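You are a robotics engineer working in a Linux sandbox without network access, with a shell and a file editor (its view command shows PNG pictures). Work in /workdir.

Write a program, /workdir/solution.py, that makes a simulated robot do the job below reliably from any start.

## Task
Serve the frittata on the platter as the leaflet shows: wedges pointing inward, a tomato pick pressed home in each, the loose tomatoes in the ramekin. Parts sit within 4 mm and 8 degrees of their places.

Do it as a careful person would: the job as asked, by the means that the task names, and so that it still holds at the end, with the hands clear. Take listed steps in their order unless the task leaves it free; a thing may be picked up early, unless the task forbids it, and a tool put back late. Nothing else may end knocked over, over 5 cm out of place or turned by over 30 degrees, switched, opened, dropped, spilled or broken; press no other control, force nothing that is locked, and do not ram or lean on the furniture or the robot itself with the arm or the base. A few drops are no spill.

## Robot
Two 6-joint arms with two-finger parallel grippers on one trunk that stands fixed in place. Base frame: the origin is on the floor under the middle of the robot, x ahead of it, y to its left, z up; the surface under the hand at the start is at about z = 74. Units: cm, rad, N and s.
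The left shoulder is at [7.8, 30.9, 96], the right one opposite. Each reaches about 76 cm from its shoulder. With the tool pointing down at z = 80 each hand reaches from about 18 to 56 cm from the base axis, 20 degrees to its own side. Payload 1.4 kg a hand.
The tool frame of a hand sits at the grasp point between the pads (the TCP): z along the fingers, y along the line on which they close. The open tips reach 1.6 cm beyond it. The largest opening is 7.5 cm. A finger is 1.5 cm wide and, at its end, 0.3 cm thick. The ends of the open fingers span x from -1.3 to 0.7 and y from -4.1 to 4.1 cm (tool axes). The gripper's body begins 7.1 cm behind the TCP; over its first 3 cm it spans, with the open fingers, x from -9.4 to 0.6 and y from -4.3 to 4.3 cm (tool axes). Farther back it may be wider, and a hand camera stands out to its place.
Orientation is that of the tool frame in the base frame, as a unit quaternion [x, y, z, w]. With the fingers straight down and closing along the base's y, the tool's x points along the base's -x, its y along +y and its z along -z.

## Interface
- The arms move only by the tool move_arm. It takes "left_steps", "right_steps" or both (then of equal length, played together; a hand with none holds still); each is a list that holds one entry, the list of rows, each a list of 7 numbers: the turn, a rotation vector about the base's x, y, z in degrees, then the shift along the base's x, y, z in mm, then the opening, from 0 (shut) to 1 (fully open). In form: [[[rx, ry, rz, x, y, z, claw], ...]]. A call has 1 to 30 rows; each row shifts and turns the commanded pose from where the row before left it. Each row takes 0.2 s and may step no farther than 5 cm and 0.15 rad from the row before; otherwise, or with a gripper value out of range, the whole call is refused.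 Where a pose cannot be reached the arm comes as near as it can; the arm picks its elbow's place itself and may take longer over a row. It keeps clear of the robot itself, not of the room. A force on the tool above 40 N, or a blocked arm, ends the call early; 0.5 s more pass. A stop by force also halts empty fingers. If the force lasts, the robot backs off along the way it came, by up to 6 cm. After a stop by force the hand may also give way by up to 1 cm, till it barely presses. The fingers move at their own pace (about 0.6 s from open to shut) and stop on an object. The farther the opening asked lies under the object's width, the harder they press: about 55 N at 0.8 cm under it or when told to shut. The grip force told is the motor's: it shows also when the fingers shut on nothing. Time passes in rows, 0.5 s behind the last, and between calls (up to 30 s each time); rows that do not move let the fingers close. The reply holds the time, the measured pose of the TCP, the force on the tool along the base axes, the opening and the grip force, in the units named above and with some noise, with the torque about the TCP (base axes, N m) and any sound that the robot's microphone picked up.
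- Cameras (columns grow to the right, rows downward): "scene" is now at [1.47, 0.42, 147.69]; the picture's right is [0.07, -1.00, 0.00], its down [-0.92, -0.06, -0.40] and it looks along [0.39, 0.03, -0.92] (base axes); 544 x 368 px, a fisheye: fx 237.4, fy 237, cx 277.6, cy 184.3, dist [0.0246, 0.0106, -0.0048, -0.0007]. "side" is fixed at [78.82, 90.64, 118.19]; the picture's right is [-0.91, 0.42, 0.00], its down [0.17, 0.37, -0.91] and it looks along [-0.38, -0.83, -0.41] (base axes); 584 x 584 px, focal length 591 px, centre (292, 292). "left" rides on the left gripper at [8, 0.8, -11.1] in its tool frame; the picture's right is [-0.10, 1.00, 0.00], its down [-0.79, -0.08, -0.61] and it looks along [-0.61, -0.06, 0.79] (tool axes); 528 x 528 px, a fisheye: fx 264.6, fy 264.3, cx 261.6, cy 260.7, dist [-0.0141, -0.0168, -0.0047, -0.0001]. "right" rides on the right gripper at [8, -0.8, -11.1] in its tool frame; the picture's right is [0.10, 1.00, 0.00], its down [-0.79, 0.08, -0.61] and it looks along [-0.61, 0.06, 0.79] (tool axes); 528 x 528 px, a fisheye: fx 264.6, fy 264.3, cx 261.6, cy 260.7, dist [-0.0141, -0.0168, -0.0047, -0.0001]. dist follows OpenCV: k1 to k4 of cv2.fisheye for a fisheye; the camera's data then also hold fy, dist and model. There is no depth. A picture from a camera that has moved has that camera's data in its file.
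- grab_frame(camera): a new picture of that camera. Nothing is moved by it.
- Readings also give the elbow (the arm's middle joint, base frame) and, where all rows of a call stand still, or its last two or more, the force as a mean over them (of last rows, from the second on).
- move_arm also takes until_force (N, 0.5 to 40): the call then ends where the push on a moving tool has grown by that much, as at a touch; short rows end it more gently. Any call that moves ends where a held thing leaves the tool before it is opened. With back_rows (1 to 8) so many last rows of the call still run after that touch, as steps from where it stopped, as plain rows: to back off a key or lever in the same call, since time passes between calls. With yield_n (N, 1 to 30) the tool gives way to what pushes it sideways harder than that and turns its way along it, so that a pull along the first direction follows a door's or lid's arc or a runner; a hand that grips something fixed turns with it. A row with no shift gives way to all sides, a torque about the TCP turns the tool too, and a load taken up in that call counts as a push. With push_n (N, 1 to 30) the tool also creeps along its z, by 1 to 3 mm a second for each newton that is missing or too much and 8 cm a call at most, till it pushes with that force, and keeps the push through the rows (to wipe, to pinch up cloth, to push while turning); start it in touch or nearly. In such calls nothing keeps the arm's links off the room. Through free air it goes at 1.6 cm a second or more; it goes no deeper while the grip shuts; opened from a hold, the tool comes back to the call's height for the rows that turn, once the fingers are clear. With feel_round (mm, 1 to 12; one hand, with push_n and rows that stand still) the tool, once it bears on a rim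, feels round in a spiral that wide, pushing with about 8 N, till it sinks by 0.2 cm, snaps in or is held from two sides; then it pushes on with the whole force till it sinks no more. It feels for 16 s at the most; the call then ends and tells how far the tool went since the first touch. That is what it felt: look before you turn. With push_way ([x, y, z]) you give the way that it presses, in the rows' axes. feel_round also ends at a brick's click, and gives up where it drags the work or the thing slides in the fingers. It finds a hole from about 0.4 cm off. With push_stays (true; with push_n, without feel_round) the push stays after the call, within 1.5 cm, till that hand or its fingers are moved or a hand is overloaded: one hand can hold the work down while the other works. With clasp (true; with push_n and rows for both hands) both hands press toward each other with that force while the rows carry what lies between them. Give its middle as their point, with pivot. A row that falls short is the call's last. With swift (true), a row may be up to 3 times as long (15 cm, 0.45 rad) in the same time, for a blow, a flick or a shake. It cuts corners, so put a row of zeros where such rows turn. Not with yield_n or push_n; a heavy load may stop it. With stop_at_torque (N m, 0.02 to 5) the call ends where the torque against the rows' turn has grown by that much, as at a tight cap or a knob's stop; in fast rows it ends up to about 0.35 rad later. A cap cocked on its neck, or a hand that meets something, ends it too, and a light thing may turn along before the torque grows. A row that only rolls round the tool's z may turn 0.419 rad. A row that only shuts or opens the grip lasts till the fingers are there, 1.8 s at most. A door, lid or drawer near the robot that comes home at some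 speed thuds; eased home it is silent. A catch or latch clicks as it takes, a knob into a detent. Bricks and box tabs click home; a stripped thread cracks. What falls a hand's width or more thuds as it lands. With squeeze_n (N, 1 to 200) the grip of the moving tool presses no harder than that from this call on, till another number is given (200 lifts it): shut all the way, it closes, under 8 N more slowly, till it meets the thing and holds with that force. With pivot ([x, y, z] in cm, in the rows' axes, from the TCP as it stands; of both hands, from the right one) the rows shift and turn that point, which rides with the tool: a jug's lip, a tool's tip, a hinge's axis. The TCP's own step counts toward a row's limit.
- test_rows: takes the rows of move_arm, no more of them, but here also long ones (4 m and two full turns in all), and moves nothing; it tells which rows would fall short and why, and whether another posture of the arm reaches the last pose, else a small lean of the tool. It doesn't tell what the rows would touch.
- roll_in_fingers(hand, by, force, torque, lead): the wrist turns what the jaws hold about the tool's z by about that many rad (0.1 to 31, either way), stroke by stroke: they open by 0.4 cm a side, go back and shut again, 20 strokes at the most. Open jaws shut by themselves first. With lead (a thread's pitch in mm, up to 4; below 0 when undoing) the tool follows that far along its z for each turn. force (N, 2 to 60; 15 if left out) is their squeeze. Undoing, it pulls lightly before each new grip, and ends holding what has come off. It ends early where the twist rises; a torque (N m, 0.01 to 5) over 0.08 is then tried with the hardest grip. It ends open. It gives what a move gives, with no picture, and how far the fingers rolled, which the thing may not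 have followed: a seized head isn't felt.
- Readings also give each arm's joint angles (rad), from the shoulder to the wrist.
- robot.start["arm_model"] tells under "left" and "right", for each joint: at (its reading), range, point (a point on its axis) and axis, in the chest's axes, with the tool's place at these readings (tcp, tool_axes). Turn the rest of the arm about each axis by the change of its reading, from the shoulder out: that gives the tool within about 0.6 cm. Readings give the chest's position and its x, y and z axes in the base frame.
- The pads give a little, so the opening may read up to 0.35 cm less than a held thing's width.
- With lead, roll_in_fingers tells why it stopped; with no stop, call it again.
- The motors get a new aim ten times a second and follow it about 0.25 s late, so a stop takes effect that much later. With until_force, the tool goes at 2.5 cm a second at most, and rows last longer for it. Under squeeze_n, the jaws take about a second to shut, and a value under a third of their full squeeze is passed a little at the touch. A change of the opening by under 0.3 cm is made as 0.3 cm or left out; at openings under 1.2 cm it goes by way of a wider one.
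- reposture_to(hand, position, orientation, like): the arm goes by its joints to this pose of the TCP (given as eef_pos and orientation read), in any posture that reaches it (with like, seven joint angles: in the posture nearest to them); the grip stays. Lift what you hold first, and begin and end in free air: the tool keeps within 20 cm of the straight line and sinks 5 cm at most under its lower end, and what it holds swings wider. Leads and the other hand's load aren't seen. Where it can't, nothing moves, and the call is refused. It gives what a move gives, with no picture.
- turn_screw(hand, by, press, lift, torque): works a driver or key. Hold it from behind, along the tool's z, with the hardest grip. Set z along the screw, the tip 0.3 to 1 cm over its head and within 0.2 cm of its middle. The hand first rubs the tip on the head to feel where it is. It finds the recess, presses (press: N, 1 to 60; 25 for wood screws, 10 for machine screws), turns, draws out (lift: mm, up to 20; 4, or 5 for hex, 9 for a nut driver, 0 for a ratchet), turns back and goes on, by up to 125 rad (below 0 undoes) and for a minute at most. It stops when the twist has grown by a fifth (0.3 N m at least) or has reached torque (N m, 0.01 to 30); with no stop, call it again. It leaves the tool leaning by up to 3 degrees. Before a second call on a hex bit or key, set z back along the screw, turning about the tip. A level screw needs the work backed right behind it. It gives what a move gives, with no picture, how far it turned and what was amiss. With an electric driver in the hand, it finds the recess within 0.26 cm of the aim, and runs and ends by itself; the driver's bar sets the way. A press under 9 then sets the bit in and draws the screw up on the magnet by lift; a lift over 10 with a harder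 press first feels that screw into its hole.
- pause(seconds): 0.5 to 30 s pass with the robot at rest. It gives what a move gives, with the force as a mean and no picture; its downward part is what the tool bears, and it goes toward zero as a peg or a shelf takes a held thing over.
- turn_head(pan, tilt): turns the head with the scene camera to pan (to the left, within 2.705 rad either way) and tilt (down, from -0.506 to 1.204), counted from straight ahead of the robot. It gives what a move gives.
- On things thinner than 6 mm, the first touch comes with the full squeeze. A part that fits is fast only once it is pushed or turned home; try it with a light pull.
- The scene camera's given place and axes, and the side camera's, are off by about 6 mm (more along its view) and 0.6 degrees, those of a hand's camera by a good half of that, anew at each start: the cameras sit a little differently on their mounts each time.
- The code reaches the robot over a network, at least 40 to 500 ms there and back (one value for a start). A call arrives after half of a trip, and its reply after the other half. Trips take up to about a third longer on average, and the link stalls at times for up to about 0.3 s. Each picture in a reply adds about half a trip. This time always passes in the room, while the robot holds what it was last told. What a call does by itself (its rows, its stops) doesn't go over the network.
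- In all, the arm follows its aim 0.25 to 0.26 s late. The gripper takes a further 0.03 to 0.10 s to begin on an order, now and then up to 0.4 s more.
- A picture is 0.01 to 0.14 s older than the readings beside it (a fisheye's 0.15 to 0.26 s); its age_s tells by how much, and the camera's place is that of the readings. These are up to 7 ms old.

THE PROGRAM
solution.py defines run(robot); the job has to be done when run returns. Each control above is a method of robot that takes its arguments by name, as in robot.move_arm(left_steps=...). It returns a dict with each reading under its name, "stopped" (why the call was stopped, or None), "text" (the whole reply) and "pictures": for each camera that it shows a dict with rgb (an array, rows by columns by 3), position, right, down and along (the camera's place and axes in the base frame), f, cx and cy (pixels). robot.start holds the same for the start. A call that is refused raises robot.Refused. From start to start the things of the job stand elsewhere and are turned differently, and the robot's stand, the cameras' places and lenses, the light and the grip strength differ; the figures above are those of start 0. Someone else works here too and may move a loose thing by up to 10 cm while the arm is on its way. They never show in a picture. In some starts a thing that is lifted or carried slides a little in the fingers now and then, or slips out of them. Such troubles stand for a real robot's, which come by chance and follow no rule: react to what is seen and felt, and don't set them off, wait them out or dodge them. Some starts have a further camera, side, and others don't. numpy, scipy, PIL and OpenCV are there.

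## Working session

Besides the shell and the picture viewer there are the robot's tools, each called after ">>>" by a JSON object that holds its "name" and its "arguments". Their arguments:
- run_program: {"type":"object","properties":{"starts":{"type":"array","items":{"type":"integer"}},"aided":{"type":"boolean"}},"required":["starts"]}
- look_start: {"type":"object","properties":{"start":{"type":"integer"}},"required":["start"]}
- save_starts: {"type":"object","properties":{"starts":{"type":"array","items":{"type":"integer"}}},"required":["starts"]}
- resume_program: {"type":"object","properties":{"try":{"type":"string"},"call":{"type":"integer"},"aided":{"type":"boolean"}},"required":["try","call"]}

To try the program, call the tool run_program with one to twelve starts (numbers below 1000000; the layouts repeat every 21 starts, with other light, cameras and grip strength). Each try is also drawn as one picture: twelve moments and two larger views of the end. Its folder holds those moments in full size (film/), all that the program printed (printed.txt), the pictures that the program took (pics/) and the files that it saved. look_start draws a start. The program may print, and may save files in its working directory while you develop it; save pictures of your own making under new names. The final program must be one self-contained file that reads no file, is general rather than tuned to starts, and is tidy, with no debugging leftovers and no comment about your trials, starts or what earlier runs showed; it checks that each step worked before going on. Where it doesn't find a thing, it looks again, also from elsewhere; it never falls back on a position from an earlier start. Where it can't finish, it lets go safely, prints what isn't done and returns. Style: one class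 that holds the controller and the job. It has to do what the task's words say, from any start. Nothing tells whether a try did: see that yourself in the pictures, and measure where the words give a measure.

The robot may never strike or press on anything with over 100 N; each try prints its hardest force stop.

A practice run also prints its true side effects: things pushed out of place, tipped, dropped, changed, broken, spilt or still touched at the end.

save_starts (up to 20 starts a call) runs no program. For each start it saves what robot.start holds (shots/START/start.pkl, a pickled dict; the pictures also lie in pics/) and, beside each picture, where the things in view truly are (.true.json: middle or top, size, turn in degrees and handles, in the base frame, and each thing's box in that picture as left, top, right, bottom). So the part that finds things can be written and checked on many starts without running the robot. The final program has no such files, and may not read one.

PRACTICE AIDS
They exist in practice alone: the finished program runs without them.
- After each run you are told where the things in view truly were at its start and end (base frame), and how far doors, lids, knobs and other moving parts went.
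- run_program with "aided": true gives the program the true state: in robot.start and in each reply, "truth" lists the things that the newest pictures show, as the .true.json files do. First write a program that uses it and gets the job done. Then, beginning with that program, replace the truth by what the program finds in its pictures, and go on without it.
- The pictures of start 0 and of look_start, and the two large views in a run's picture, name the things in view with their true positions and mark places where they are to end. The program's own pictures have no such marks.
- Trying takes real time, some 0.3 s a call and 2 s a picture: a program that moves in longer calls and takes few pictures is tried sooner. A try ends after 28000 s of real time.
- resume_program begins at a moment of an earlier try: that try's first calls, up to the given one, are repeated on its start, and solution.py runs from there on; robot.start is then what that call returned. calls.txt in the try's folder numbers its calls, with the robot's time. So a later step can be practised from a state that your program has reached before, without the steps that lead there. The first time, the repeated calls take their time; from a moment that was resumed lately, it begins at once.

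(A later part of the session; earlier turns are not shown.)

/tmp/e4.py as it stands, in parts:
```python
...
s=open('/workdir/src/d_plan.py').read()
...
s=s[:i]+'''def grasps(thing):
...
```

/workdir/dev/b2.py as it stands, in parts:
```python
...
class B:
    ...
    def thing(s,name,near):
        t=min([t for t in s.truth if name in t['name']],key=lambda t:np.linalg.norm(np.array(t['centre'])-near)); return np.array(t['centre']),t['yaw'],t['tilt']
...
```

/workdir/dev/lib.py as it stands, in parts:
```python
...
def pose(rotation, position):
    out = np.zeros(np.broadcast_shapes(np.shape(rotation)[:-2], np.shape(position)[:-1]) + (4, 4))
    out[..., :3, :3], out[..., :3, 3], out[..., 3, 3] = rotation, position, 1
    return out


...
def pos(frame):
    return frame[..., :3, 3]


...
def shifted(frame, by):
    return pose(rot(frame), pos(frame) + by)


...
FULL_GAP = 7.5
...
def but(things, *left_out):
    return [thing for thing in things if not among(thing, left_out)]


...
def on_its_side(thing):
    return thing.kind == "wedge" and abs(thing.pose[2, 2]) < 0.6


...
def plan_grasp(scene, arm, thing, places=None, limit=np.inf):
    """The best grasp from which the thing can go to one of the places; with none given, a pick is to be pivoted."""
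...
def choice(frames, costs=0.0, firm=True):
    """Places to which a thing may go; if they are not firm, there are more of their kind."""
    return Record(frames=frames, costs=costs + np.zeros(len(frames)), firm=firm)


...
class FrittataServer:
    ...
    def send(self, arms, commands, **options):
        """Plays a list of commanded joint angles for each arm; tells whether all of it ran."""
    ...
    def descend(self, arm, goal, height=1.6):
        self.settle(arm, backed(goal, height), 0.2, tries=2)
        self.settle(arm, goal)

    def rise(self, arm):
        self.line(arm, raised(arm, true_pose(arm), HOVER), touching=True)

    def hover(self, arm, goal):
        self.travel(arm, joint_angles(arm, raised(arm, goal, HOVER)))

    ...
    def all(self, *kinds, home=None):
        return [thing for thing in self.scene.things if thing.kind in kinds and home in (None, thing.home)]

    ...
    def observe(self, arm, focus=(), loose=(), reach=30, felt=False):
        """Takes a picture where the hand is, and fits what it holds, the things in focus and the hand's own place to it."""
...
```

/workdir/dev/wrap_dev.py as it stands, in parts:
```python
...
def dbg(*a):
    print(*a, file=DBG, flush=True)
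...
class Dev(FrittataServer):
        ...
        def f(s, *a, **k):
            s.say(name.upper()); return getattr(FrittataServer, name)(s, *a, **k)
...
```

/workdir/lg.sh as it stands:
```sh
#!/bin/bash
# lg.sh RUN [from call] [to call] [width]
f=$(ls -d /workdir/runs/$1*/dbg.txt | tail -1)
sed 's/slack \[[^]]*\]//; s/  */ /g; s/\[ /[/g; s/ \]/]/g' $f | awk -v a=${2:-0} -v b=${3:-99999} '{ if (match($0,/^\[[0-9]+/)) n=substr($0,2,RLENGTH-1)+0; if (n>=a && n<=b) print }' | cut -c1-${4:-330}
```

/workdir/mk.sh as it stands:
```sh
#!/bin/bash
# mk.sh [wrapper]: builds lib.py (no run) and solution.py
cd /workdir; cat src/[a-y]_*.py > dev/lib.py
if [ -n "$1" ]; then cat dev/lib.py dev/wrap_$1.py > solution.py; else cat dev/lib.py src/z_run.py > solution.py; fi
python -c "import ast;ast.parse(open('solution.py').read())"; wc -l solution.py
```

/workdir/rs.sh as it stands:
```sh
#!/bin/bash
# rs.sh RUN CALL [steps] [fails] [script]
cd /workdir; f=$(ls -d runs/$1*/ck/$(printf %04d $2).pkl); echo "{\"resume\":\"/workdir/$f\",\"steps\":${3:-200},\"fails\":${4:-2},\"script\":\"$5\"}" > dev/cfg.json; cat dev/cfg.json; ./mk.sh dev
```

```bash
cd /workdir; grep "^PICK\|^TOM\|TEXT\|Trace" runs/035_start14/dbg.txt
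```

```text
PICK 0 1 3.9 2.41/0.7(1.8) 2.41/0.8(0.8) 2.41/0.7(0.8)
PICK 0 1 3.1 2.18/19.1(1.4) 2.27/6.2(0.8) 2.27/5.7(0.8)
PICK 0 1 3.55 2.32/3.0(1.6) 2.32/3.1(0.8) 2.32/2.8(0.8)
PICK 0 1 3.0 2.35/2.1(1.2) 2.35/2.2(0.8) 2.35/2.4(0.7)
PICK 0 1 3.72 2.19/18.9(2.4) 2.25/5.7(0.8) 2.27/5.7(0.8)
PICK 0 2 3.9 2.32/3.0(1.8) 2.32/3.0(0.8) 2.32/2.9(0.8)
PICK 0 2 3.1 2.25/6.2(1.9) 2.25/6.2(0.8) 2.25/6.7(0.8)
PICK 0 2 3.55 2.32/3.5(1.6) 2.32/3.5(0.8) 2.32/2.8(0.8)
PICK 0 2 3.0 2.35/2.2(1.2) 2.35/2.4(0.8) 2.35/2.5(0.8)
PICK 0 2 3.72 2.25/6.0(1.8) 2.25/6.3(0.8) 2.25/5.9(0.8)
PICK 0 3 3.9 2.32/2.9(1.8) 2.32/3.6(0.8) 2.32/3.4(0.8)
PICK 0 3 3.1 2.29/4.0(1.2) 2.29/4.4(0.8) 2.29/3.8(0.8)
PICK 0 3 3.55 2.34/2.9(1.6) 2.34/2.4(0.7) 2.34/2.6(0.9)
PICK 0 3 3.0 2.27/6.0(1.4) 2.27/5.7(0.8) 2.27/5.7(0.8)
PICK 0 3 3.72 2.27/6.2(1.8) 2.27/5.4(0.8) 2.27/6.1(0.8)
PICK 0 5 3.9 2.32/3.6(1.8) 2.32/3.0(0.8) 2.32/3.2(0.8)
PICK 0 5 3.1 2.25/7.5(1.4) 2.25/7.2(0.8) 2.25/7.8(0.8)
PICK 0 5 3.55 2.31/3.6(1.6) 2.31/3.1(0.8) 2.31/3.5(0.8)
PICK 0 5 3.0 2.25/7.0(1.9) 2.25/6.8(0.8) 2.25/7.0(0.8)
PICK 0 5 3.72 2.25/6.2(1.8) 2.25/6.2(0.8) 2.25/6.4(0.8)
   TEXT 137 stopped in row 1 (right hand): the held thing left the tool; the commanded pose is now the measured one
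PICK 2.3 21 3.9 2.32/3.3(1.8) 2.32/2.8(0.8) 2.32/3.2(0.8)
PICK 2.3 21 3.1 2.52/0.0(1.0) 2.29/4.4(0.8) 2.29/3.8(0.8)
PICK 2.3 21 3.55 2.34/3.0(1.4) 2.34/2.5(0.8) 2.34/3.0(0.8)
PICK 2.3 21 3.0 2.25/7.1(1.0) 2.25/7.4(0.7) 2.25/7.0(0.8)
PICK 2.3 21 3.72 2.33/3.4(1.4) 2.33/2.7(0.8) 2.33/2.7(0.8)
PICK 2.25 21 3.9 2.25/6.4(2.0) 2.25/7.2(0.8) 2.25/6.8(0.8)
PICK 2.25 21 3.1 2.46/0.1(1.0) 2.25/6.1(0.8) 2.25/5.9(0.8)
PICK 2.25 21 3.55 2.27/0.0(2.1) 2.27/0.1(0.8) 2.27/0.1(0.8)
PICK 2.25 21 3.0 2.36/0.0(1.0) 2.36/0.0(0.8) 2.36/0.0(0.8)
PICK 2.25 21 3.72 2.27/0.0(1.4) 2.27/0.1(0.8) 2.27/0.0(0.8)
PICK 2.2 21 3.9 2.36/0.0(1.6) 2.36/0.0(0.9) 2.36/0.1(0.8)
PICK 2.2 21 3.1 2.17/0.1(1.0) 2.17/0.1(0.8) 2.17/0.2(0.8)
PICK 2.2 21 3.55 2.36/0.0(1.4) 2.36/0.1(0.8) 2.36/0.1(0.8)
PICK 2.2 21 3.0 2.40/0.0(1.0) 2.12/0.9(0.8) 2.12/0.8(0.8)
PICK 2.2 21 3.72 2.22/0.1(1.5) 2.22/0.0(0.8) 2.22/0.0(0.7)
PICK 2.1 21 3.9 2.13/0.4(1.8) 2.13/0.5(0.8) 2.13/0.4(0.8)
PICK 2.1 21 3.1 2.23/0.1(1.2) 2.23/0.1(0.8) 2.23/0.1(0.8)
PICK 2.1 21 3.55 2.10/2.0(1.4) 2.10/1.6(0.8) 2.10/1.5(0.8)
PICK 2.1 21 3.0 2.12/0.8(1.2) 2.12/0.9(0.8) 2.12/0.5(0.8)
PICK 2.1 21 3.72 2.22/0.0(1.6) 2.22/0.1(0.8) 2.22/0.0(0.8)
PICK 2.2 3 3.9 2.07/2.0(2.2) 2.07/2.9(0.8) 2.07/2.6(0.8)
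PICK 2.2 3 3.1 2.10/1.8(1.2) 2.10/1.4(0.8) 2.10/2.2(0.8)
PICK 2.2 3 3.55 2.12/1.1(1.4) 2.12/1.1(0.8) 2.12/1.3(0.8)
PICK 2.2 3 3.0 2.07/2.8(1.2) 2.06/3.0(0.8) 2.06/3.0(0.8)
PICK 2.2 3 3.72 2.16/0.0(1.6) 2.16/0.1(0.7) 2.16/0.1(0.9)
PICK 2.2 1 3.9 2.04/4.0(1.6) 2.04/3.5(0.8) 2.04/3.7(0.7)
PICK 2.2 1 3.1 2.15/0.4(1.2) 2.15/0.4(0.8) 2.15/0.4(0.8)
PICK 2.2 1 3.55 2.07/1.8(1.6) 2.07/1.6(0.8) 2.07/1.7(0.8)
PICK 2.2 1 3.0 2.04/3.4(1.2) 2.04/3.6(0.8) 2.04/3.5(0.8)
PICK 2.2 1 3.72 2.15/0.4(1.6) 2.15/0.5(0.8) 2.15/0.4(0.8)
PICK 2.0 3 3.9 2.01/0.1(2.5) 2.02/0.0(0.8) 2.02/0.3(0.8)
PICK 2.0 3 3.1 1.89/4.1(1.4) 1.89/4.9(0.8) 1.89/5.1(0.8)
PICK 2.0 3 3.55 2.00/1.0(1.6) 2.00/0.6(0.8) 2.00/0.6(0.8)
PICK 2.0 3 3.0 2.01/0.3(1.2) 2.01/0.5(0.8) 2.01/0.5(0.8)
PICK 2.0 3 3.72 1.95/2.6(2.0) 1.95/1.5(0.8) 1.95/2.4(0.8)
PICK 2.0 1 3.9 2.05/0.2(1.7) 2.05/0.0(0.8) 2.05/0.0(0.8)
PICK 2.0 1 3.1 2.05/0.0(1.2) 2.05/0.0(0.8) 2.05/0.0(0.8)
PICK 2.0 1 3.55 1.97/2.1(1.6) 1.97/1.3(0.8) 1.97/1.8(0.8)
PICK 2.0 1 3.0 1.99/1.0(1.2) 1.99/1.4(0.8) 1.99/0.9(0.8)
PICK 2.0 1 3.72 1.93/2.4(1.8) 1.93/2.2(0.8) 1.93/2.9(0.8)
TOM 0 1 3.9 2.23/5.0(2.0) 2.23/5.4(0.8) 2.23/5.4(0.8)
TOM 0 1 3.1 2.22/5.7(1.6) 2.22/5.4(0.8) 2.22/5.3(0.8)
TOM 0 1 3.55 2.35/1.0(1.6) 2.35/1.5(0.8) 2.35/1.3(0.7)
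TOM 0 1 3.0 2.30/2.9(1.2) 2.30/2.3(0.8) 2.30/3.2(0.8)
TOM 0 1 3.72 2.18/10.0(1.6) 2.15/5.1(1.3) 2.15/5.1(0.8)
TOM 0 1 3.9 2.13/5.5(2.0) 2.13/5.6(0.8) 2.13/5.1(0.8)
TOM 0 1 3.3 2.13/5.7(1.6) 2.13/5.7(0.8) 2.13/5.3(0.8)
TOM 0 1 3.8 2.25/1.6(1.8) 2.25/1.6(0.8) 2.25/1.9(0.8)
   TEXT 341 stopped in row 1 (right hand): the held thing left the tool; the commanded pose is now the measured one
TOM 2.25 21 3.9 2.19/8.6(1.7) 2.19/8.1(0.8) 2.19/8.7(0.8)
   TEXT 346 stopped in row 1 (right hand): the held thing left the tool; the commanded pose is now the measured one
TOM 2.25 21 3.1 2.49/0.1(1.0) 2.25/4.5(0.7) 2.25/4.0(0.8)
   TEXT 349 stopped in row 1 (right hand): the held thing left the tool; the commanded pose is now the measured one
TOM 2.25 21 3.55 2.24/0.1(1.6) 2.24/0.1(0.8) 2.24/0.1(0.8)
TOM 2.25 21 3.0 2.15/0.1(1.6) 2.15/0.0(0.8) 2.15/0.1(0.8)
TOM 2.25 21 3.72 2.25/0.1(1.6) 2.25/0.0(0.8) 2.25/0.0(0.7)
TOM 2.25 21 3.9 2.45/0.1(1.6) 2.15/0.0(0.8) 2.15/0.1(0.8)
TOM 2.25 21 3.3 2.29/0.1(1.6) 2.29/0.1(0.8) 2.29/0.2(0.8)
TOM 2.25 21 3.8 2.29/0.1(1.4) 2.29/0.1(0.8) 2.29/0.0(0.8)
TOM 2.2 1 3.9 2.33/2.0(1.6) 2.33/2.3(0.8) 2.33/1.9(0.8)
TOM 2.2 1 3.1 2.22/5.7(1.3) 2.22/5.2(0.9) 2.22/5.3(0.8)
TOM 2.2 1 3.55 2.28/2.6(1.4) 2.28/2.8(0.8) 2.28/3.0(0.8)
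TOM 2.2 1 3.0 2.32/2.6(0.9) 2.32/2.4(0.9) 2.32/2.0(0.7)
TOM 2.2 1 3.72 2.22/5.6(1.9) 2.22/5.3(0.7) 2.22/5.2(0.8)
TOM 2.2 1 3.9 2.35/1.4(1.8) 2.35/1.6(0.8) 2.35/1.9(0.8)
TOM 2.2 1 3.3 2.36/1.0(1.4) 2.36/0.9(0.8) 2.36/1.6(0.8)
TOM 2.2 1 3.8 2.24/4.4(1.6) 2.24/4.6(0.8) 2.24/4.6(0.8)
TOM 0 3 3.9 2.20/7.3(1.8) 2.20/7.2(0.8) 2.20/7.5(0.8)
TOM 0 3 3.1 2.25/3.8(1.2) 2.25/3.3(0.8) 2.25/3.8(0.8)
TOM 0 3 3.55 2.31/2.4(1.6) 2.31/2.7(0.8) 2.31/2.4(0.8)
TOM 0 3 3.0 2.15/12.1(1.2) 2.06/6.2(1.3) 2.06/6.5(0.8)
TOM 0 3 3.72 2.07/6.1(2.0) 2.07/5.6(0.8) 2.07/6.2(0.8)
TOM 0 3 3.9 2.15/2.5(1.8) 2.15/2.5(0.8) 2.15/2.1(0.8)
TOM 0 3 3.3 2.11/3.7(1.6) 2.11/3.9(0.8) 2.11/3.8(0.8)
TOM 0 3 3.8 2.06/6.8(2.0) 2.06/6.9(0.8) 2.06/6.7(0.8)
```

```bash
cd /workdir; cat > dev/s41.py <<'E'
def raw(gap, squeeze=None, n=1):
    arm.claw = gap / FULL_GAP; out = []
    for _ in range(n):
        t = s.robot.clock; s.send([arm], [[arm.command]], **({'squeeze_n': squeeze} if squeeze else {}))
        out.append('%.2f/%.1f(%.1f)' % (arm.gap, s.reply[arm.name + '_gripper_force'], s.robot.clock - t))
    return ' '.join(out)
def go(kind, used):
    gs = [g for g in (plan_grasp(s.scene, arm, t, choice(t.pose[None])) for t in but(s.all(kind), *used) if not on_its_side(t)) if g]
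    g = min(gs, key=lambda g: g.cost); used.append(g.thing)
    arm.claw = g.gap / FULL_GAP; s.hover(arm, g.tool); p = g.thing.pose; s.observe(arm, [g.thing], [g.thing]); s.descend(arm, shifted(g.tool, pos(g.thing.pose) - pos(p))); dbg('AT', kind, pos(p), g.width)
    return g
used = []; arm = s.right
for target in (2.3, 2.2, 0.5, 0.15):
    for start in (3.9, 3.1, 3.55, 3.0, 2.72):
        dbg('AIR', target, start, raw(start, 200), '|', raw(target, 200, 2))
for g in (3.0, 2.9, 2.8, 2.7, 2.6, 2.5, 2.4, 2.3, 2.2, 2.1, 2.0): dbg('STEP', g, raw(g, 200))
for target in (2.3, 2.25, 2.2):
    go('tomato', used)
    for start in (3.9, 3.1, 3.55, 3.0, 3.72, 3.9, 3.3, 3.8, 2.8, 2.7):
        dbg('TOM', target, start, raw(start, 200), '|', raw(target, 200, 2))
    raw(3.9, 200); s.rise(arm)
arm = s.left
g = go('wedge', used)
for sq in (3, 3, 3, 8, 3, 10, 3, 12, 3, 15, 3, 20, 3):
    dbg('WEDGE', sq, raw(0, sq, 2), '|', raw(g.width + 1))
s.rise(arm)
g = go('wedge', used)
for i in range(25):
    dbg('WEDGE', raw(0, 3, 2), '|', raw(g.width + 0.6 + 0.03 * i))
s.rise(arm)
E
./rs.sh 034_start14 48 200 2 /workdir/dev/s41.py
```

```text
{"resume":"/workdir/runs/034_start14/ck/0048.pkl","steps":200,"fails":2,"script":"/workdir/dev/s41.py"}
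2317 solution.py
```

>>> {"name": "resume_program", "arguments": {"try": "034_start14", "call": 48, "aided": true}}

```text
start 14: the program ran to its end; ended at 479 s after 308 calls; force stops 0; side effects: none; picture: runs/036_start14/film.png
truly, at the start (base frame, cm): serving platter middle [56.5, -4.0, 74.8], turned -90.0 degrees; salad ramekin middle [65.9, -27.2, 75.7], turned -92.0 degrees; salad tomato middle [58.6, -40.3, 75.2], turned 179.0 degrees; salad tomato middle [25.7, -38.7, 75.2], turned 178.0 degrees; salad tomato middle [27.9, -25.3, 75.2], turned -99.0 degrees; salad tomato middle [36.7, -18.5, 75.2], turned 8.0 degrees; frittata wedge middle [38.8, 37.8, 75.4], turned 21.0 degrees; frittata wedge middle [50.4, 37.0, 76.5], turned 105.0 degrees; frittata wedge middle [39.4, 19.0, 75.7], turned -73.0 degrees; frittata wedge middle [61.0, 43.3, 75.3], turned -97.0 degrees; frittata wedge middle [52.6, 26.0, 76.5], turned 27.0 degrees; frittata wedge middle [68.5, 14.2, 75.7], turned -149.0 degrees; tomato pick middle [43.6, -29.5, 75.8], turned 71.0 degrees; tomato pick middle [56.0, -46.6, 75.2], turned -156.0 degrees; tomato pick middle [40.0, -41.9, 75.2], turned -81.0 degrees; tomato pick middle [63.7, -36.4, 75.2], turned -172.0 degrees
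truly, at the end (base frame, cm): serving platter middle [56.5, -4.0, 74.8], turned -90.0 degrees; salad ramekin middle [65.9, -27.2, 75.7], turned -92.0 degrees; salad tomato middle [58.6, -40.3, 75.2], turned 179.0 degrees; salad tomato middle [25.8, -38.7, 75.2], turned 178.0 degrees; salad tomato middle [28.0, -25.3, 75.2], turned -99.0 degrees; salad tomato middle [36.9, -18.5, 75.2], turned 8.0 degrees; frittata wedge middle [38.8, 37.8, 75.4], turned 21.0 degrees; frittata wedge middle [50.4, 37.2, 76.3], turned 107.0 degrees; frittata wedge middle [39.3, 19.0, 75.7], turned -75.0 degrees; frittata wedge middle [61.0, 43.3, 75.3], turned -97.0 degrees; frittata wedge middle [52.2, 25.6, 76.5], turned 27.0 degrees; frittata wedge middle [68.5, 14.2, 75.7], turned -149.0 degrees; tomato pick middle [43.6, -29.5, 75.8], turned 71.0 degrees; tomato pick middle [56.0, -46.6, 75.2], turned -156.0 degrees; tomato pick middle [40.0, -41.9, 75.2], turned -81.0 degrees; tomato pick middle [63.7, -36.4, 75.2], turned -172.0 degrees
calls 356 [0, 0, 0] 0 real 376
```

```bash
cd /workdir; grep "^PICK\|^TOM\|TEXT\|Trace\|^AIR\|^STEP\|^WEDGE\|^AT" runs/036_start14/dbg.txt
```

```text
AIR 2.3 3.9 3.90/0.1(117.0) | 2.30/0.1(1.0) 2.30/0.0(0.9)
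AIR 2.3 3.1 3.10/0.1(1.0) | 2.30/0.0(1.0) 2.30/0.0(0.8)
AIR 2.3 3.55 3.50/0.0(0.8) | 2.30/0.0(1.0) 2.30/0.1(0.8)
AIR 2.3 3.0 3.00/0.0(1.0) | 2.30/0.1(0.8) 2.30/0.1(0.8)
AIR 2.3 2.72 2.69/0.1(1.0) | 2.30/0.1(1.3) 2.30/0.1(0.8)
AIR 2.2 3.9 3.90/0.0(1.0) | 2.20/0.1(1.0) 2.20/0.1(0.8)
AIR 2.2 3.1 3.10/0.1(1.0) | 2.20/0.0(1.0) 2.20/0.1(0.8)
AIR 2.2 3.55 3.50/0.0(1.0) | 2.20/0.1(1.0) 2.20/0.0(0.8)
AIR 2.2 3.0 3.00/0.0(1.0) | 2.20/0.0(0.8) 2.20/0.0(0.8)
AIR 2.2 2.72 2.69/0.0(1.0) | 2.20/0.0(0.8) 2.20/0.1(0.8)
AIR 0.5 3.9 3.90/0.0(1.0) | 0.60/0.0(1.0) 0.60/0.0(0.7)
AIR 0.5 3.1 3.10/0.1(1.0) | 0.60/0.0(1.0) 0.60/0.1(0.8)
AIR 0.5 3.55 3.50/0.1(1.0) | 0.60/0.1(1.0) 0.60/0.1(0.8)
AIR 0.5 3.0 3.00/0.1(1.0) | 0.60/0.1(1.0) 0.60/0.0(0.8)
AIR 0.5 2.72 2.69/0.2(1.0) | 0.60/0.0(1.0) 0.60/0.0(0.8)
AIR 0.15 3.9 3.90/0.1(1.0) | 0.20/0.0(1.0) 0.20/0.2(0.8)
AIR 0.15 3.1 3.10/0.1(1.0) | 0.20/0.1(1.0) 0.20/0.1(0.8)
AIR 0.15 3.55 3.50/0.0(1.0) | 0.20/0.1(1.0) 0.20/0.0(0.8)
AIR 0.15 3.0 3.00/0.1(1.0) | 0.20/0.1(1.0) 0.20/0.0(0.8)
AIR 0.15 2.72 2.69/0.1(1.2) | 0.20/0.1(1.0) 0.20/0.0(0.8)
STEP 3.0 3.00/0.0(1.0)
STEP 2.9 3.00/0.0(0.7)
STEP 2.8 2.69/0.0(1.4)
STEP 2.7 2.69/0.1(0.8)
STEP 2.6 2.69/0.1(0.8)
STEP 2.5 2.40/0.1(1.3)
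STEP 2.4 2.40/0.0(0.8)
STEP 2.3 2.40/0.0(0.8)
STEP 2.2 2.10/0.0(0.8)
STEP 2.1 2.10/0.0(0.8)
STEP 2.0 2.10/0.0(0.8)
AT tomato [ 36.89 -18.4   75.19] 2.3
TOM 2.3 3.9 3.90/0.0(0.8) | 2.33/1.6(1.0) 2.33/2.0(0.8)
TOM 2.3 3.1 3.14/0.0(1.0) | 2.20/7.0(1.2) 2.20/6.4(0.8)
TOM 2.3 3.55 3.50/0.0(1.0) | 2.33/1.9(0.8) 2.33/2.1(0.8)
TOM 2.3 3.0 3.02/0.1(0.8) | 2.20/7.6(1.2) 2.20/7.4(0.8)
TOM 2.3 3.72 3.70/0.1(1.0) | 2.33/1.7(1.0) 2.33/1.3(0.8)
TOM 2.3 3.9 3.93/0.0(1.0) | 2.20/7.7(1.2) 2.20/7.2(0.8)
TOM 2.3 3.3 3.30/0.0(1.0) | 2.33/2.0(1.0) 2.33/2.0(0.8)
TOM 2.3 3.8 3.83/0.1(1.0) | 2.20/7.3(1.1) 2.20/7.3(0.8)
TOM 2.3 2.8 2.81/0.1(1.0) | 2.33/1.7(1.0) 2.33/1.9(0.8)
TOM 2.3 2.7 2.73/0.1(1.3) | 2.20/6.7(1.0) 2.20/7.4(0.8)
AT tomato [ 25.83 -38.69  75.21] 2.3
   TEXT 162 stopped in row 1 (right hand): the held thing left the tool; the commanded pose is now the measured one
TOM 2.25 3.9 3.90/0.2(0.8) | 2.27/3.8(1.1) 2.27/3.1(0.9)
   TEXT 165 stopped in row 1 (right hand): the held thing left the tool; the commanded pose is now the measured one
TOM 2.25 3.1 3.07/0.1(0.9) | 2.19/8.3(1.0) 2.19/7.9(0.8)
   TEXT 168 stopped in row 1 (right hand): the held thing left the tool; the commanded pose is now the measured one
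TOM 2.25 3.55 3.59/0.2(1.0) | 2.20/7.6(1.3) 2.20/7.2(0.7)
TOM 2.25 3.0 3.00/0.1(1.0) | 2.19/7.5(1.2) 2.19/7.6(0.8)
TOM 2.25 3.72 3.69/0.1(1.0) | 2.19/7.7(1.2) 2.19/8.0(0.8)
TOM 2.25 3.9 3.89/0.0(1.0) | 2.19/7.7(1.2) 2.19/7.7(0.8)
TOM 2.25 3.3 3.29/0.0(1.0) | 2.19/7.7(1.2) 2.19/7.8(0.8)
TOM 2.25 3.8 3.80/0.0(1.0) | 2.19/7.8(1.2) 2.19/8.2(0.8)
   TEXT 186 stopped in row 1 (right hand): the held thing left the tool; the commanded pose is now the measured one
TOM 2.25 2.8 2.79/0.1(1.0) | 2.20/6.9(0.9) 2.20/7.0(0.8)
   TEXT 189 stopped in row 1 (right hand): the held thing left the tool; the commanded pose is now the measured one
TOM 2.25 2.7 2.69/0.1(0.8) | 2.25/3.8(1.0) 2.25/3.4(0.8)
AT tomato [ 28.03 -25.19  75.22] 2.3
TOM 2.2 3.9 3.86/0.0(0.8) | 2.24/4.1(1.0) 2.24/4.2(0.8)
   TEXT 201 stopped in row 1 (right hand): the held thing left the tool; the commanded pose is now the measured one
TOM 2.2 3.1 3.14/0.0(1.0) | 2.19/8.5(1.1) 2.19/9.0(0.8)
TOM 2.2 3.55 3.59/0.0(0.9) | 2.25/4.0(1.0) 2.25/3.4(0.9)
TOM 2.2 3.0 2.95/0.1(0.9) | 2.24/4.9(1.0) 2.24/4.6(0.8)
   TEXT 210 stopped in row 1 (right hand): the held thing left the tool; the commanded pose is now the measured one
TOM 2.2 3.72 3.74/0.0(1.0) | 2.18/9.0(1.1) 2.18/8.9(0.8)
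TOM 2.2 3.9 3.88/0.1(1.0) | 2.25/4.7(1.0) 2.25/4.1(0.8)
TOM 2.2 3.3 3.25/0.2(1.0) | 2.24/4.2(1.0) 2.24/4.3(0.8)
   TEXT 219 stopped in row 1 (right hand): the held thing left the tool; the commanded pose is now the measured one
TOM 2.2 3.8 3.84/0.0(0.8) | 2.19/8.4(1.1) 2.19/8.8(0.8)
TOM 2.2 2.8 2.79/0.1(1.0) | 2.25/3.8(1.0) 2.25/4.0(0.8)
TOM 2.2 2.7 2.65/0.0(1.0) | 2.24/5.2(0.7) 2.24/4.5(0.9)
AT wedge [50.34 37.13 76.52] 3.6340000000000003
WEDGE 3 3.49/5.1(1.8) 3.49/5.3(0.8) | 4.59/0.1(1.0)
WEDGE 3 3.43/7.5(1.6) 3.43/7.2(0.8) | 4.63/0.1(0.8)
WEDGE 3 3.45/7.0(1.6) 3.45/6.6(0.8) | 4.65/0.1(0.8)
WEDGE 8 3.46/6.6(1.6) 3.46/6.2(0.8) | 4.66/0.1(0.8)
WEDGE 3 3.46/5.8(1.6) 3.46/6.4(0.8) | 4.66/0.1(0.8)
WEDGE 10 3.42/8.8(2.1) 3.42/8.6(0.8) | 4.62/0.0(0.8)
WEDGE 3 3.50/4.8(1.4) 3.50/4.2(0.8) | 4.60/0.0(1.0)
WEDGE 12 3.39/11.3(1.4) 3.39/11.0(0.8) | 4.59/0.1(1.0)
WEDGE 3 3.15/5.5(2.2) 3.18/7.7(0.8) | 4.67/0.1(1.0)
WEDGE 15 3.16/9.8(1.8) 3.16/9.9(0.8) | 4.66/0.0(1.0)
WEDGE 3 3.20/7.1(1.8) 3.20/8.0(0.8) | 4.60/0.0(1.0)
WEDGE 20 3.12/16.4(1.8) 3.11/16.0(0.8) | 4.61/0.0(1.0)
WEDGE 3 3.21/7.8(2.3) 3.23/6.8(0.8) | 4.63/0.0(1.0)
AT wedge [52.56 26.11 76.5 ] 3.6340000000000003
WEDGE 3.54/19.5(2.8) 3.63/7.8(0.8) | 4.24/0.0(1.3)
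WEDGE 3.65/7.2(1.2) 3.65/6.8(0.8) | 4.25/0.0(0.8)
WEDGE 3.67/6.3(1.2) 3.67/6.0(0.8) | 4.27/0.1(1.0)
WEDGE 3.69/6.5(1.2) 3.69/6.6(0.8) | 4.28/0.0(1.0)
WEDGE 3.70/6.0(1.2) 3.70/6.7(0.8) | 4.40/0.0(1.0)
WEDGE 3.69/7.3(1.0) 3.70/7.6(1.3) | 4.39/0.1(1.0)
WEDGE 3.77/4.1(1.2) 3.77/5.0(0.8) | 4.37/0.1(0.8)
WEDGE 3.76/5.1(1.6) 3.76/5.2(0.8) | 4.46/0.1(1.0)
WEDGE 3.81/3.0(1.2) 3.81/3.3(0.8) | 4.51/0.1(0.9)
WEDGE 3.75/7.0(1.4) 3.75/6.7(0.9) | 4.55/0.2(0.9)
WEDGE 3.88/1.9(1.2) 3.88/1.7(0.8) | 4.58/0.0(1.0)
WEDGE 3.74/7.6(1.2) 3.75/7.0(1.3) | 4.55/0.0(1.0)
WEDGE 3.78/6.3(1.2) 3.78/7.3(0.8) | 4.58/0.0(1.0)
WEDGE 3.90/1.6(1.2) 3.90/2.1(0.8) | 4.61/0.0(1.0)
WEDGE 3.73/11.1(1.2) 3.80/6.8(1.4) | 4.69/0.2(1.0)
WEDGE 3.86/4.5(1.3) 3.86/4.4(0.8) | 4.66/0.1(1.0)
WEDGE 3.85/4.7(1.4) 3.85/5.4(0.8) | 4.75/0.1(1.0)
WEDGE 3.90/3.5(1.4) 3.90/3.6(0.8) | 4.71/0.1(1.0)
WEDGE 3.88/4.3(1.4) 3.88/4.5(0.8) | 4.79/0.0(1.0)
WEDGE 3.93/2.7(1.4) 3.93/3.0(0.8) | 4.83/0.1(1.0)
WEDGE 3.90/3.8(1.4) 3.90/4.4(0.8) | 4.80/0.0(0.8)
WEDGE 3.89/5.1(1.4) 3.89/4.8(0.8) | 4.90/0.1(0.8)
WEDGE 3.94/3.5(1.4) 3.94/3.2(0.8) | 4.94/0.2(0.8)
WEDGE 3.87/6.8(1.4) 3.87/6.5(0.8) | 4.97/0.0(0.8)
WEDGE 3.89/6.3(1.4) 3.89/6.0(0.8) | 4.99/0.0(1.0)
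```

```bash
cd /workdir; ./lg.sh 034_start14 300 420 250 | grep -v "settle\|PARK" | head -60
```

```text
[301 728s] fingers 0.0 [(3.0, 7.0)]
[302 728s] obs l | wedge [61.4 43.64 75.29] -98.3 d[0.01 -0.02 -1.1 0.35 -0.02 -0.02] m0.86/94 true [61.1, 43.2, 75.3] -97.0/0
[303 731s] SET_DOWN
[303 731s] release [34.66 -7.6 76.1] -149.2 gap 4.8 cost 0.9
[305 737s] obs l | platter [42.47 -2.96 74.] 0.8 d[0. 0. 0. 0. 0. 0.] m0.79/97 true [42.5, -3.1, 74.8] -89.0/0 | HELD [0.68 -0.11 0.89] at [33.15 -6.94 79.97] d[-0.26 -2.09 -0.59 -0.09 -0.01 -0.13] m0.82/93 b38 true [33.0, -7.0, 79.8] -148.0/3
[305 737s] release [34.66 -7.6 76.1] -149.2 gap 4.8 cost 0.1
[307 740s] obs l | platter [42.47 -2.96 74.] 0.8 d[0. 0. 0. 0. 0. 0.] m0.80/95 true [42.5, -3.1, 74.8] -89.0/0 | HELD [0.76 -0.06 0.92] at [34.83 -8.53 77.47] d[-0.73 1.65 -0.6 0.08 0.06 0.03] m0.92/93 b39 true [34.8, -8.6, 77.5] -149.0/3
[310 747s] fingers 4.8 [(4.82, 0.1)]
[315 756s] INSPECT wedge d [0.13 0.14 -0.34 0.13 0.08 -0.01] m1.00/194 local [-0.1 0.03 0.05] -0 platter [42.61 -2.94 73.99] 0.7 elev [84, 63]
[315 756s] STEP 13 {'ramekin': 1, 'tomato': 4, 'wedge': 3, 'pick': 0} 0 real 875
[315 756s] TAKE left wedge [38.86 37.87 75.46] gap 4.4 cost 0.0 ybt [21. 0. 22.] at [1.6 -0. -0.]
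[317 764s] obs l | wedge [38.81 38.04 75.5] 21.2 d[0.34 2.44 0.54 -0.05 0.17 0.04] m0.92/100 true [38.8, 37.8, 75.4] 21.0/90
[321 772s] fingers 0.0 [(2.52, 5.4)]
[322 772s] obs l | wedge [38.97 38.08 75.37] 22.1 d[0.08 -3.83 0.5 0.16 0.04 -0.13] m0.92/64 true [38.8, 37.7, 75.4] 22.0/90
[323 775s] LAY_ASIDE
[323 775s] SET_DOWN
[323 775s] release [31. 52. 75.38] 52.6 gap 4.3 cost 0.4
[325 780s] obs l | HELD [1.7 -0.03 1.05] at [31.75 52.46 80.09] d[1.11 -0.33 -0.26 -0. 0. 0.08] m0.86/64 b133 true [31.6, 52.1, 80.0] 53.0/92
[325 780s] release [31. 52. 75.38] 52.3 gap 4.3 cost 0.1
[329 790s] fingers 4.3 [(4.32, 0.1)]
[331 792s] obs l | wedge [30.99 51.87 75.6] 51.1 d[-2.41 1.18 -1.18 0. -0.08 0.07] m0.93/100 true [30.9, 51.6, 75.4] 52.0/90
[331 792s] STEP 14 {'ramekin': 1, 'tomato': 4, 'wedge': 4, 'pick': 0} 0 real 925
[331 792s] TOPPLE
[336 809s] SHOVE
[338 816s] obs l | wedge [30.43 52.05 75.51] 53.7 d[5.33 5.28 4.31 -0.27 0.11 0.01] m0.88/100 true [30.9, 51.6, 75.4] 52.0/90
[344 833s] STEP 15 {'ramekin': 1, 'tomato': 4, 'wedge': 4, 'pick': 0} 0 real 965
[344 833s] RECOVER
[344 833s] SEEK
[350 844s] TAKE left wedge [32.96 49.94 75.2] gap 4.4 cost 0.0 ybt [35. 0. 23.] at [1.6 0. 0.]
[352 852s] obs l | wedge [33.45 49.72 75.4] 34.1 d[0.16 0.42 -0.16 0.49 -0.23 0.2] m0.84/100 true [33.3, 49.3, 75.4] 35.0/90
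[357 863s] fingers 0.0 [(2.54, 2.9)]
[358 863s] obs l | wedge [33.6 49.51 75.61] 33.9 d[-1.97 -8.3 -2.21 0.14 -0.21 0.21] m0.84/69 true [33.4, 49.2, 75.4] 35.0/90
[359 866s] LAY_ASIDE
[359 866s] SET_DOWN
[359 866s] release [31. 52. 75.38] 32.3 gap 4.3 cost 0.1
[361 870s] obs l | HELD [1.7 -0.11 0.77] at [31.67 52.4 79.98] d[-2.66 2.25 -0.35 0.04 0. 0.13] m0.93/69 b-1 true [31.5, 52.0, 79.8] 34.0/86
[361 870s] release [31. 52. 75.38] 48.8 gap 4.3 cost 0.2
[367 885s] fingers 4.3 [(4.35, 0.0)]
[369 888s] obs l | wedge [30.93 51.87 75.63] 49.4 d[-2.28 0.07 -0.44 -0.09 -0.12 0.06] m0.93/100 true [30.8, 51.6, 75.4] 50.0/90
[369 888s] STEP 16 {'ramekin': 1, 'tomato': 4, 'wedge': 4, 'pick': 0} 0 real 1044
[369 888s] TOPPLE
[374 904s] SHOVE
[376 911s] obs l | wedge [30.53 52.05 75.51] 49.4 d[1.52 0.1 -0.44 -0.13 0.09 -0.01] m0.83/100 true [30.8, 51.6, 75.4] 50.0/90
[381 926s] STEP 17 {'ramekin': 1, 'tomato': 4, 'wedge': 4, 'pick': 0} 0 real 1077
[381 926s] RECOVER
[381 926s] SEEK
[387 938s] TAKE left wedge [32.8 49.84 75.27] gap 4.4 cost 0.0 ybt [33. 0. 22.] at [1.6 -0. -0.]
[389 946s] obs l | wedge [33.22 49.68 75.45] 31.1 d[-1.71 1.38 -0.85 0.43 -0.16 0.17] m0.85/100 true [33.1, 49.3, 75.4] 31.0/90
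[393 955s] fingers 0.0 [(2.54, 4.2)]
[394 955s] obs l | wedge [33.27 49.57 75.64] 33.0 d[1.1 -9.09 0.74 0.04 -0.11 0.2] m0.86/70 true [33.2, 49.1, 75.4] 33.0/90
[395 958s] LAY_ASIDE
[395 958s] SET_DOWN
[395 958s] release [31. 52. 75.38] 47.3 gap 4.3 cost 0.1
[397 962s] obs l | HELD [1.76 -0.01 0.89] at [31.56 52.57 79.7] d[-2.49 -2.53 -0.39 0.13 0.05 0.32] m0.86/70 b130 true [31.5, 52.2, 79.3] 47.0/89
[397 962s] release [31. 52. 75.38] 48.1 gap 4.3 cost 0.1
[404 979s] fingers 4.3 [(4.35, 0.0)]
[406 981s] obs l | wedge [31.12 52.05 75.66] 46.2 d[-3.04 -0.67 -2.66 0.08 -0. -0.17] m0.94/100 true [31.0, 51.7, 75.4] 48.0/90
[406 981s] STEP 18 {'ramekin': 1, 'tomato': 4, 'wedge': 4, 'pick': 0} 0 real 1143
[406 981s] TOPPLE
[411 999s] SHOVE
```

```bash
cd /workdir; grep -n "settle\|obs\|TEXT\|^TOM" runs/036_start14/dbg.txt | cut -c1-110 | sed -n 12,50p;  grep "settle\|TEXT" runs/035_start14/dbg.txt | cut -c1-100
```

```text
44:TOM 2.3 2.8 2.81/0.1(1.0) | 2.33/1.7(1.0) 2.33/1.9(0.8)
45:TOM 2.3 2.7 2.73/0.1(1.3) | 2.20/6.7(1.0) 2.20/7.4(0.8)
46:[158 236s]   obs r slack [ 2.27 -0.67 -0.14 -0.08  2.01 -0.7 ] | tomato [ 25.83 -38.84  75.19] -0.0 d[ 0.  
47:[159 238s]   settle r 1 [-0.1   0.07  0.06]
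48:[160 241s]   settle r 1 [-0.03 -0.02 -0.05]
50:   TEXT 162 stopped in row 1 (right hand): the held thing left the tool; the commanded pose is now the meas
51:TOM 2.25 3.9 3.90/0.2(0.8) | 2.27/3.8(1.1) 2.27/3.1(0.9)
52:   TEXT 165 stopped in row 1 (right hand): the held thing left the tool; the commanded pose is now the meas
53:TOM 2.25 3.1 3.07/0.1(0.9) | 2.19/8.3(1.0) 2.19/7.9(0.8)
54:   TEXT 168 stopped in row 1 (right hand): the held thing left the tool; the commanded pose is now the meas
55:TOM 2.25 3.55 3.59/0.2(1.0) | 2.20/7.6(1.3) 2.20/7.2(0.7)
56:TOM 2.25 3.0 3.00/0.1(1.0) | 2.19/7.5(1.2) 2.19/7.6(0.8)
57:TOM 2.25 3.72 3.69/0.1(1.0) | 2.19/7.7(1.2) 2.19/8.0(0.8)
58:TOM 2.25 3.9 3.89/0.0(1.0) | 2.19/7.7(1.2) 2.19/7.7(0.8)
59:TOM 2.25 3.3 3.29/0.0(1.0) | 2.19/7.7(1.2) 2.19/7.8(0.8)
60:TOM 2.25 3.8 3.80/0.0(1.0) | 2.19/7.8(1.2) 2.19/8.2(0.8)
61:   TEXT 186 stopped in row 1 (right hand): the held thing left the tool; the commanded pose is now the meas
62:TOM 2.25 2.8 2.79/0.1(1.0) | 2.20/6.9(0.9) 2.20/7.0(0.8)
63:   TEXT 189 stopped in row 1 (right hand): the held thing left the tool; the commanded pose is now the meas
64:TOM 2.25 2.7 2.69/0.1(0.8) | 2.25/3.8(1.0) 2.25/3.4(0.8)
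65:[194 278s]   obs r slack [-0.46  0.29  2.56  1.78 -1.14  0.1 ] | tomato [ 27.94 -25.25  75.19] -0.0 d[ 0.  
66:[195 281s]   settle r 1 [ 0.13 -0.03  0.02]
67:[196 284s]   settle r 1 [0.04 0.   0.04]
69:TOM 2.2 3.9 3.86/0.0(0.8) | 2.24/4.1(1.0) 2.24/4.2(0.8)
70:   TEXT 201 stopped in row 1 (right hand): the held thing left the tool; the commanded pose is now the meas
71:TOM 2.2 3.1 3.14/0.0(1.0) | 2.19/8.5(1.1) 2.19/9.0(0.8)
72:TOM 2.2 3.55 3.59/0.0(0.9) | 2.25/4.0(1.0) 2.25/3.4(0.9)
73:TOM 2.2 3.0 2.95/0.1(0.9) | 2.24/4.9(1.0) 2.24/4.6(0.8)
74:   TEXT 210 stopped in row 1 (right hand): the held thing left the tool; the commanded pose is now the meas
75:TOM 2.2 3.72 3.74/0.0(1.0) | 2.18/9.0(1.1) 2.18/8.9(0.8)
76:TOM 2.2 3.9 3.88/0.1(1.0) | 2.25/4.7(1.0) 2.25/4.1(0.8)
77:TOM 2.2 3.3 3.25/0.2(1.0) | 2.24/4.2(1.0) 2.24/4.3(0.8)
78:   TEXT 219 stopped in row 1 (right hand): the held thing left the tool; the commanded pose is now the meas
79:TOM 2.2 3.8 3.84/0.0(0.8) | 2.19/8.4(1.1) 2.19/8.8(0.8)
80:TOM 2.2 2.8 2.79/0.1(1.0) | 2.25/3.8(1.0) 2.25/4.0(0.8)
81:TOM 2.2 2.7 2.65/0.0(1.0) | 2.24/5.2(0.7) 2.24/4.5(0.9)
82:[230 321s]   obs l slack [ 0.42  0.74 -0.65 -1.19  0.79  1.08] | wedge [50.42 37.19 76.53] 104.8 d[-0.03  0
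83:[231 324s]   settle l 1 [-0.14 -0.09 -0.07]
84:[233 329s]   settle l 2 [ 0.04 -0.03 -0.07]
[51 128s]   settle r 1 [0.04 0.03 0.04]
[55 139s]   settle r 4 [-0.08 -0.05 -0.25]
   TEXT 137 stopped in row 1 (right hand): the held thing left the tool; the commanded pose is now t
[300 400s]   settle r 1 [-0.1  -0.06  0.05]
[301 402s]   settle r 1 [ 0.06 -0.    0.05]
[338 448s]   settle r 1 [-0.01  0.02 -0.02]
[339 450s]   settle r 1 [0.   0.02 0.08]
   TEXT 341 stopped in row 1 (right hand): the held thing left the tool; the commanded pose is now t
   TEXT 346 stopped in row 1 (right hand): the held thing left the tool; the commanded pose is now t
   TEXT 349 stopped in row 1 (right hand): the held thing left the tool; the commanded pose is now t
[377 503s]   settle r 1 [-0.02 -0.05 -0.12]
[378 506s]   settle r 1 [ 0.04 -0.02  0.15]
[415 551s]   settle r 1 [ 0.06 -0.11  0.14]
[418 559s]   settle r 3 [ 0.05 -0.02 -0.18]
```

```bash
cd /workdir; cat > dev/s42.py <<'E'
def raw(gap, squeeze=None, n=1):
    arm.claw = max(gap, 0) / FULL_GAP; out = []
    for _ in range(n):
        t = s.robot.clock; s.send([arm], [[arm.command]], **({'squeeze_n': squeeze} if squeeze else {}))
        out.append('%.2f/%.1f(%.1f)%s' % (arm.gap, s.reply[arm.name + '_gripper_force'], s.robot.clock - t, '!' if s.reply['stopped'] else ''))
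    return ' '.join(out)
def close(by): return raw(arm.gap - round(by, 1) + 0.02, 200)
def touch(w):
    out = close(arm.gap - w + 0.03)
    while s.reply[arm.name + '_gripper_force'] < 1 and arm.gap > max(w - 0.7, 0.35): out += ' ' + close(0.3)
    return out
def go(kind, used, test=lambda o: o.widths > 1):
    global grasps
    import sys
    G = plan_grasp.__globals__; old = G['grasps']
    def only(t):
        o = old(t); o.costs = np.where(test(o), o.costs, np.inf); return o
    G['grasps'] = only
    gs = [g for g in (plan_grasp(s.scene, arm, t, choice(t.pose[None])) for t in but(s.all(kind), *used) if not on_its_side(t)) if g]
    G['grasps'] = old
    g = min(gs, key=lambda g: g.cost); used.append(g.thing)
    arm.claw = g.gap / FULL_GAP; s.hover(arm, g.tool); p = g.thing.pose; s.observe(arm, [g.thing], [g.thing]); s.descend(arm, shifted(g.tool, pos(g.thing.pose) - pos(p))); dbg('AT', kind, pos(p), g.width)
    return g
used = []; arm = s.right
for k in range(2):
    go('tomato', used)
    for i in range(16):
        dbg('TOM', touch(2.3), '|', raw(0, 3, 1 + (i < 4)), '|', raw(3.1 + 0.05 * i, 200))
    s.rise(arm)
go('pick', used)
for i in range(16):
    dbg('PICK', touch(2.3), '|', raw(0, 3), raw(0, 21), raw(0, 3), raw(0, 21), '|', raw(3.1 + 0.05 * i, 200))
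s.rise(arm)
for test, w in ((lambda o: o.widths < 0.3, 0.15), (lambda o: (o.widths > 0.3) & (o.widths < 1), 0.5)):
    g = go('pick', used, test)
    for sq in (0, 0, 3, 3, 3, 10, 10, 21, 21):
        dbg('STICK', sq, touch(w), '|', raw(0, sq, 2) if sq else '', '|', raw(1.3, 200))
    s.rise(arm); s.observe(arm, [], [])
    dbg('PIC', s.robot.n)
arm = s.left
g = go('wedge', used)
for i in range(14):
    dbg('WEDGE', touch(g.width - 0.1), '|', raw(0, 5), '|', raw(g.width + 0.8 + 0.03 * i, 200))
w = arm.gap - 1.2
touch(g.width - 0.1); raw(0, 3); w = arm.gap
for d in np.arange(0.1, 1.0, 0.1):
    raw(w + 0.8, 200); dbg('WEDGE %.1f' % d, close(arm.gap - w + d), raw(arm.claw * FULL_GAP, None, 2))
raw(w + 1.2, 200); s.rise(arm)
E
./rs.sh 034_start14 48 200 2 /workdir/dev/s42.py
```

```text
{"resume":"/workdir/runs/034_start14/ck/0048.pkl","steps":200,"fails":2,"script":"/workdir/dev/s42.py"}
2317 solution.py
```

>>> {"name": "resume_program", "arguments": {"try": "034_start14", "call": 48, "aided": true}}

```text
start 14: the program ran to its end; ended at 604 s after 414 calls; force stops 0; side effects: fp tomato1 broken; fp wedge1 broken; fp pick5 broken; picture: runs/037_start14/film.png
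truly, at the start (base frame, cm): serving platter middle [56.5, -4.0, 74.8], turned -90.0 degrees; salad ramekin middle [65.9, -27.2, 75.7], turned -92.0 degrees; salad tomato middle [58.6, -40.3, 75.2], turned 179.0 degrees; salad tomato middle [25.7, -38.7, 75.2], turned 178.0 degrees; salad tomato middle [27.9, -25.3, 75.2], turned -99.0 degrees; salad tomato middle [36.7, -18.5, 75.2], turned 8.0 degrees; frittata wedge middle [38.8, 37.8, 75.4], turned 21.0 degrees; frittata wedge middle [50.4, 37.0, 76.5], turned 105.0 degrees; frittata wedge middle [39.4, 19.0, 75.7], turned -73.0 degrees; frittata wedge middle [61.0, 43.3, 75.3], turned -97.0 degrees; frittata wedge middle [52.6, 26.0, 76.5], turned 27.0 degrees; frittata wedge middle [68.5, 14.2, 75.7], turned -149.0 degrees; tomato pick middle [43.6, -29.5, 75.8], turned 71.0 degrees; tomato pick middle [56.0, -46.6, 75.2], turned -156.0 degrees; tomato pick middle [40.0, -41.9, 75.2], turned -81.0 degrees; tomato pick middle [63.7, -36.4, 75.2], turned -172.0 degrees
truly, at the end (base frame, cm): serving platter middle [56.5, -4.0, 74.8], turned -90.0 degrees; salad ramekin middle [65.9, -27.2, 75.7], turned -92.0 degrees; salad tomato middle [58.6, -40.3, 75.2], turned 179.0 degrees; salad tomato middle [25.9, -38.8, 75.1], turned 177.0 degrees; salad tomato middle [27.9, -25.3, 75.2], turned -99.0 degrees; salad tomato middle [36.8, -18.6, 75.2], turned 8.0 degrees; frittata wedge middle [38.8, 37.8, 75.4], turned 21.0 degrees; frittata wedge middle [50.3, 36.9, 76.4], turned 101.0 degrees; frittata wedge middle [39.3, 19.0, 75.7], turned -75.0 degrees; frittata wedge middle [61.0, 43.3, 75.3], turned -97.0 degrees; frittata wedge middle [52.6, 26.0, 76.5], turned 27.0 degrees; frittata wedge middle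 [68.5, 14.2, 75.7], turned -149.0 degrees; tomato pick middle [43.7, -29.4, 75.8], turned 6.0 degrees; tomato pick middle [56.0, -46.6, 75.2], turned -156.0 degrees; tomato pick middle [40.0, -41.9, 75.2], turned -81.0 degrees; tomato pick middle [63.9, -36.3, 75.2], turned -143.0 degrees
calls 462 [0, 0, 0] 0 real 550
```

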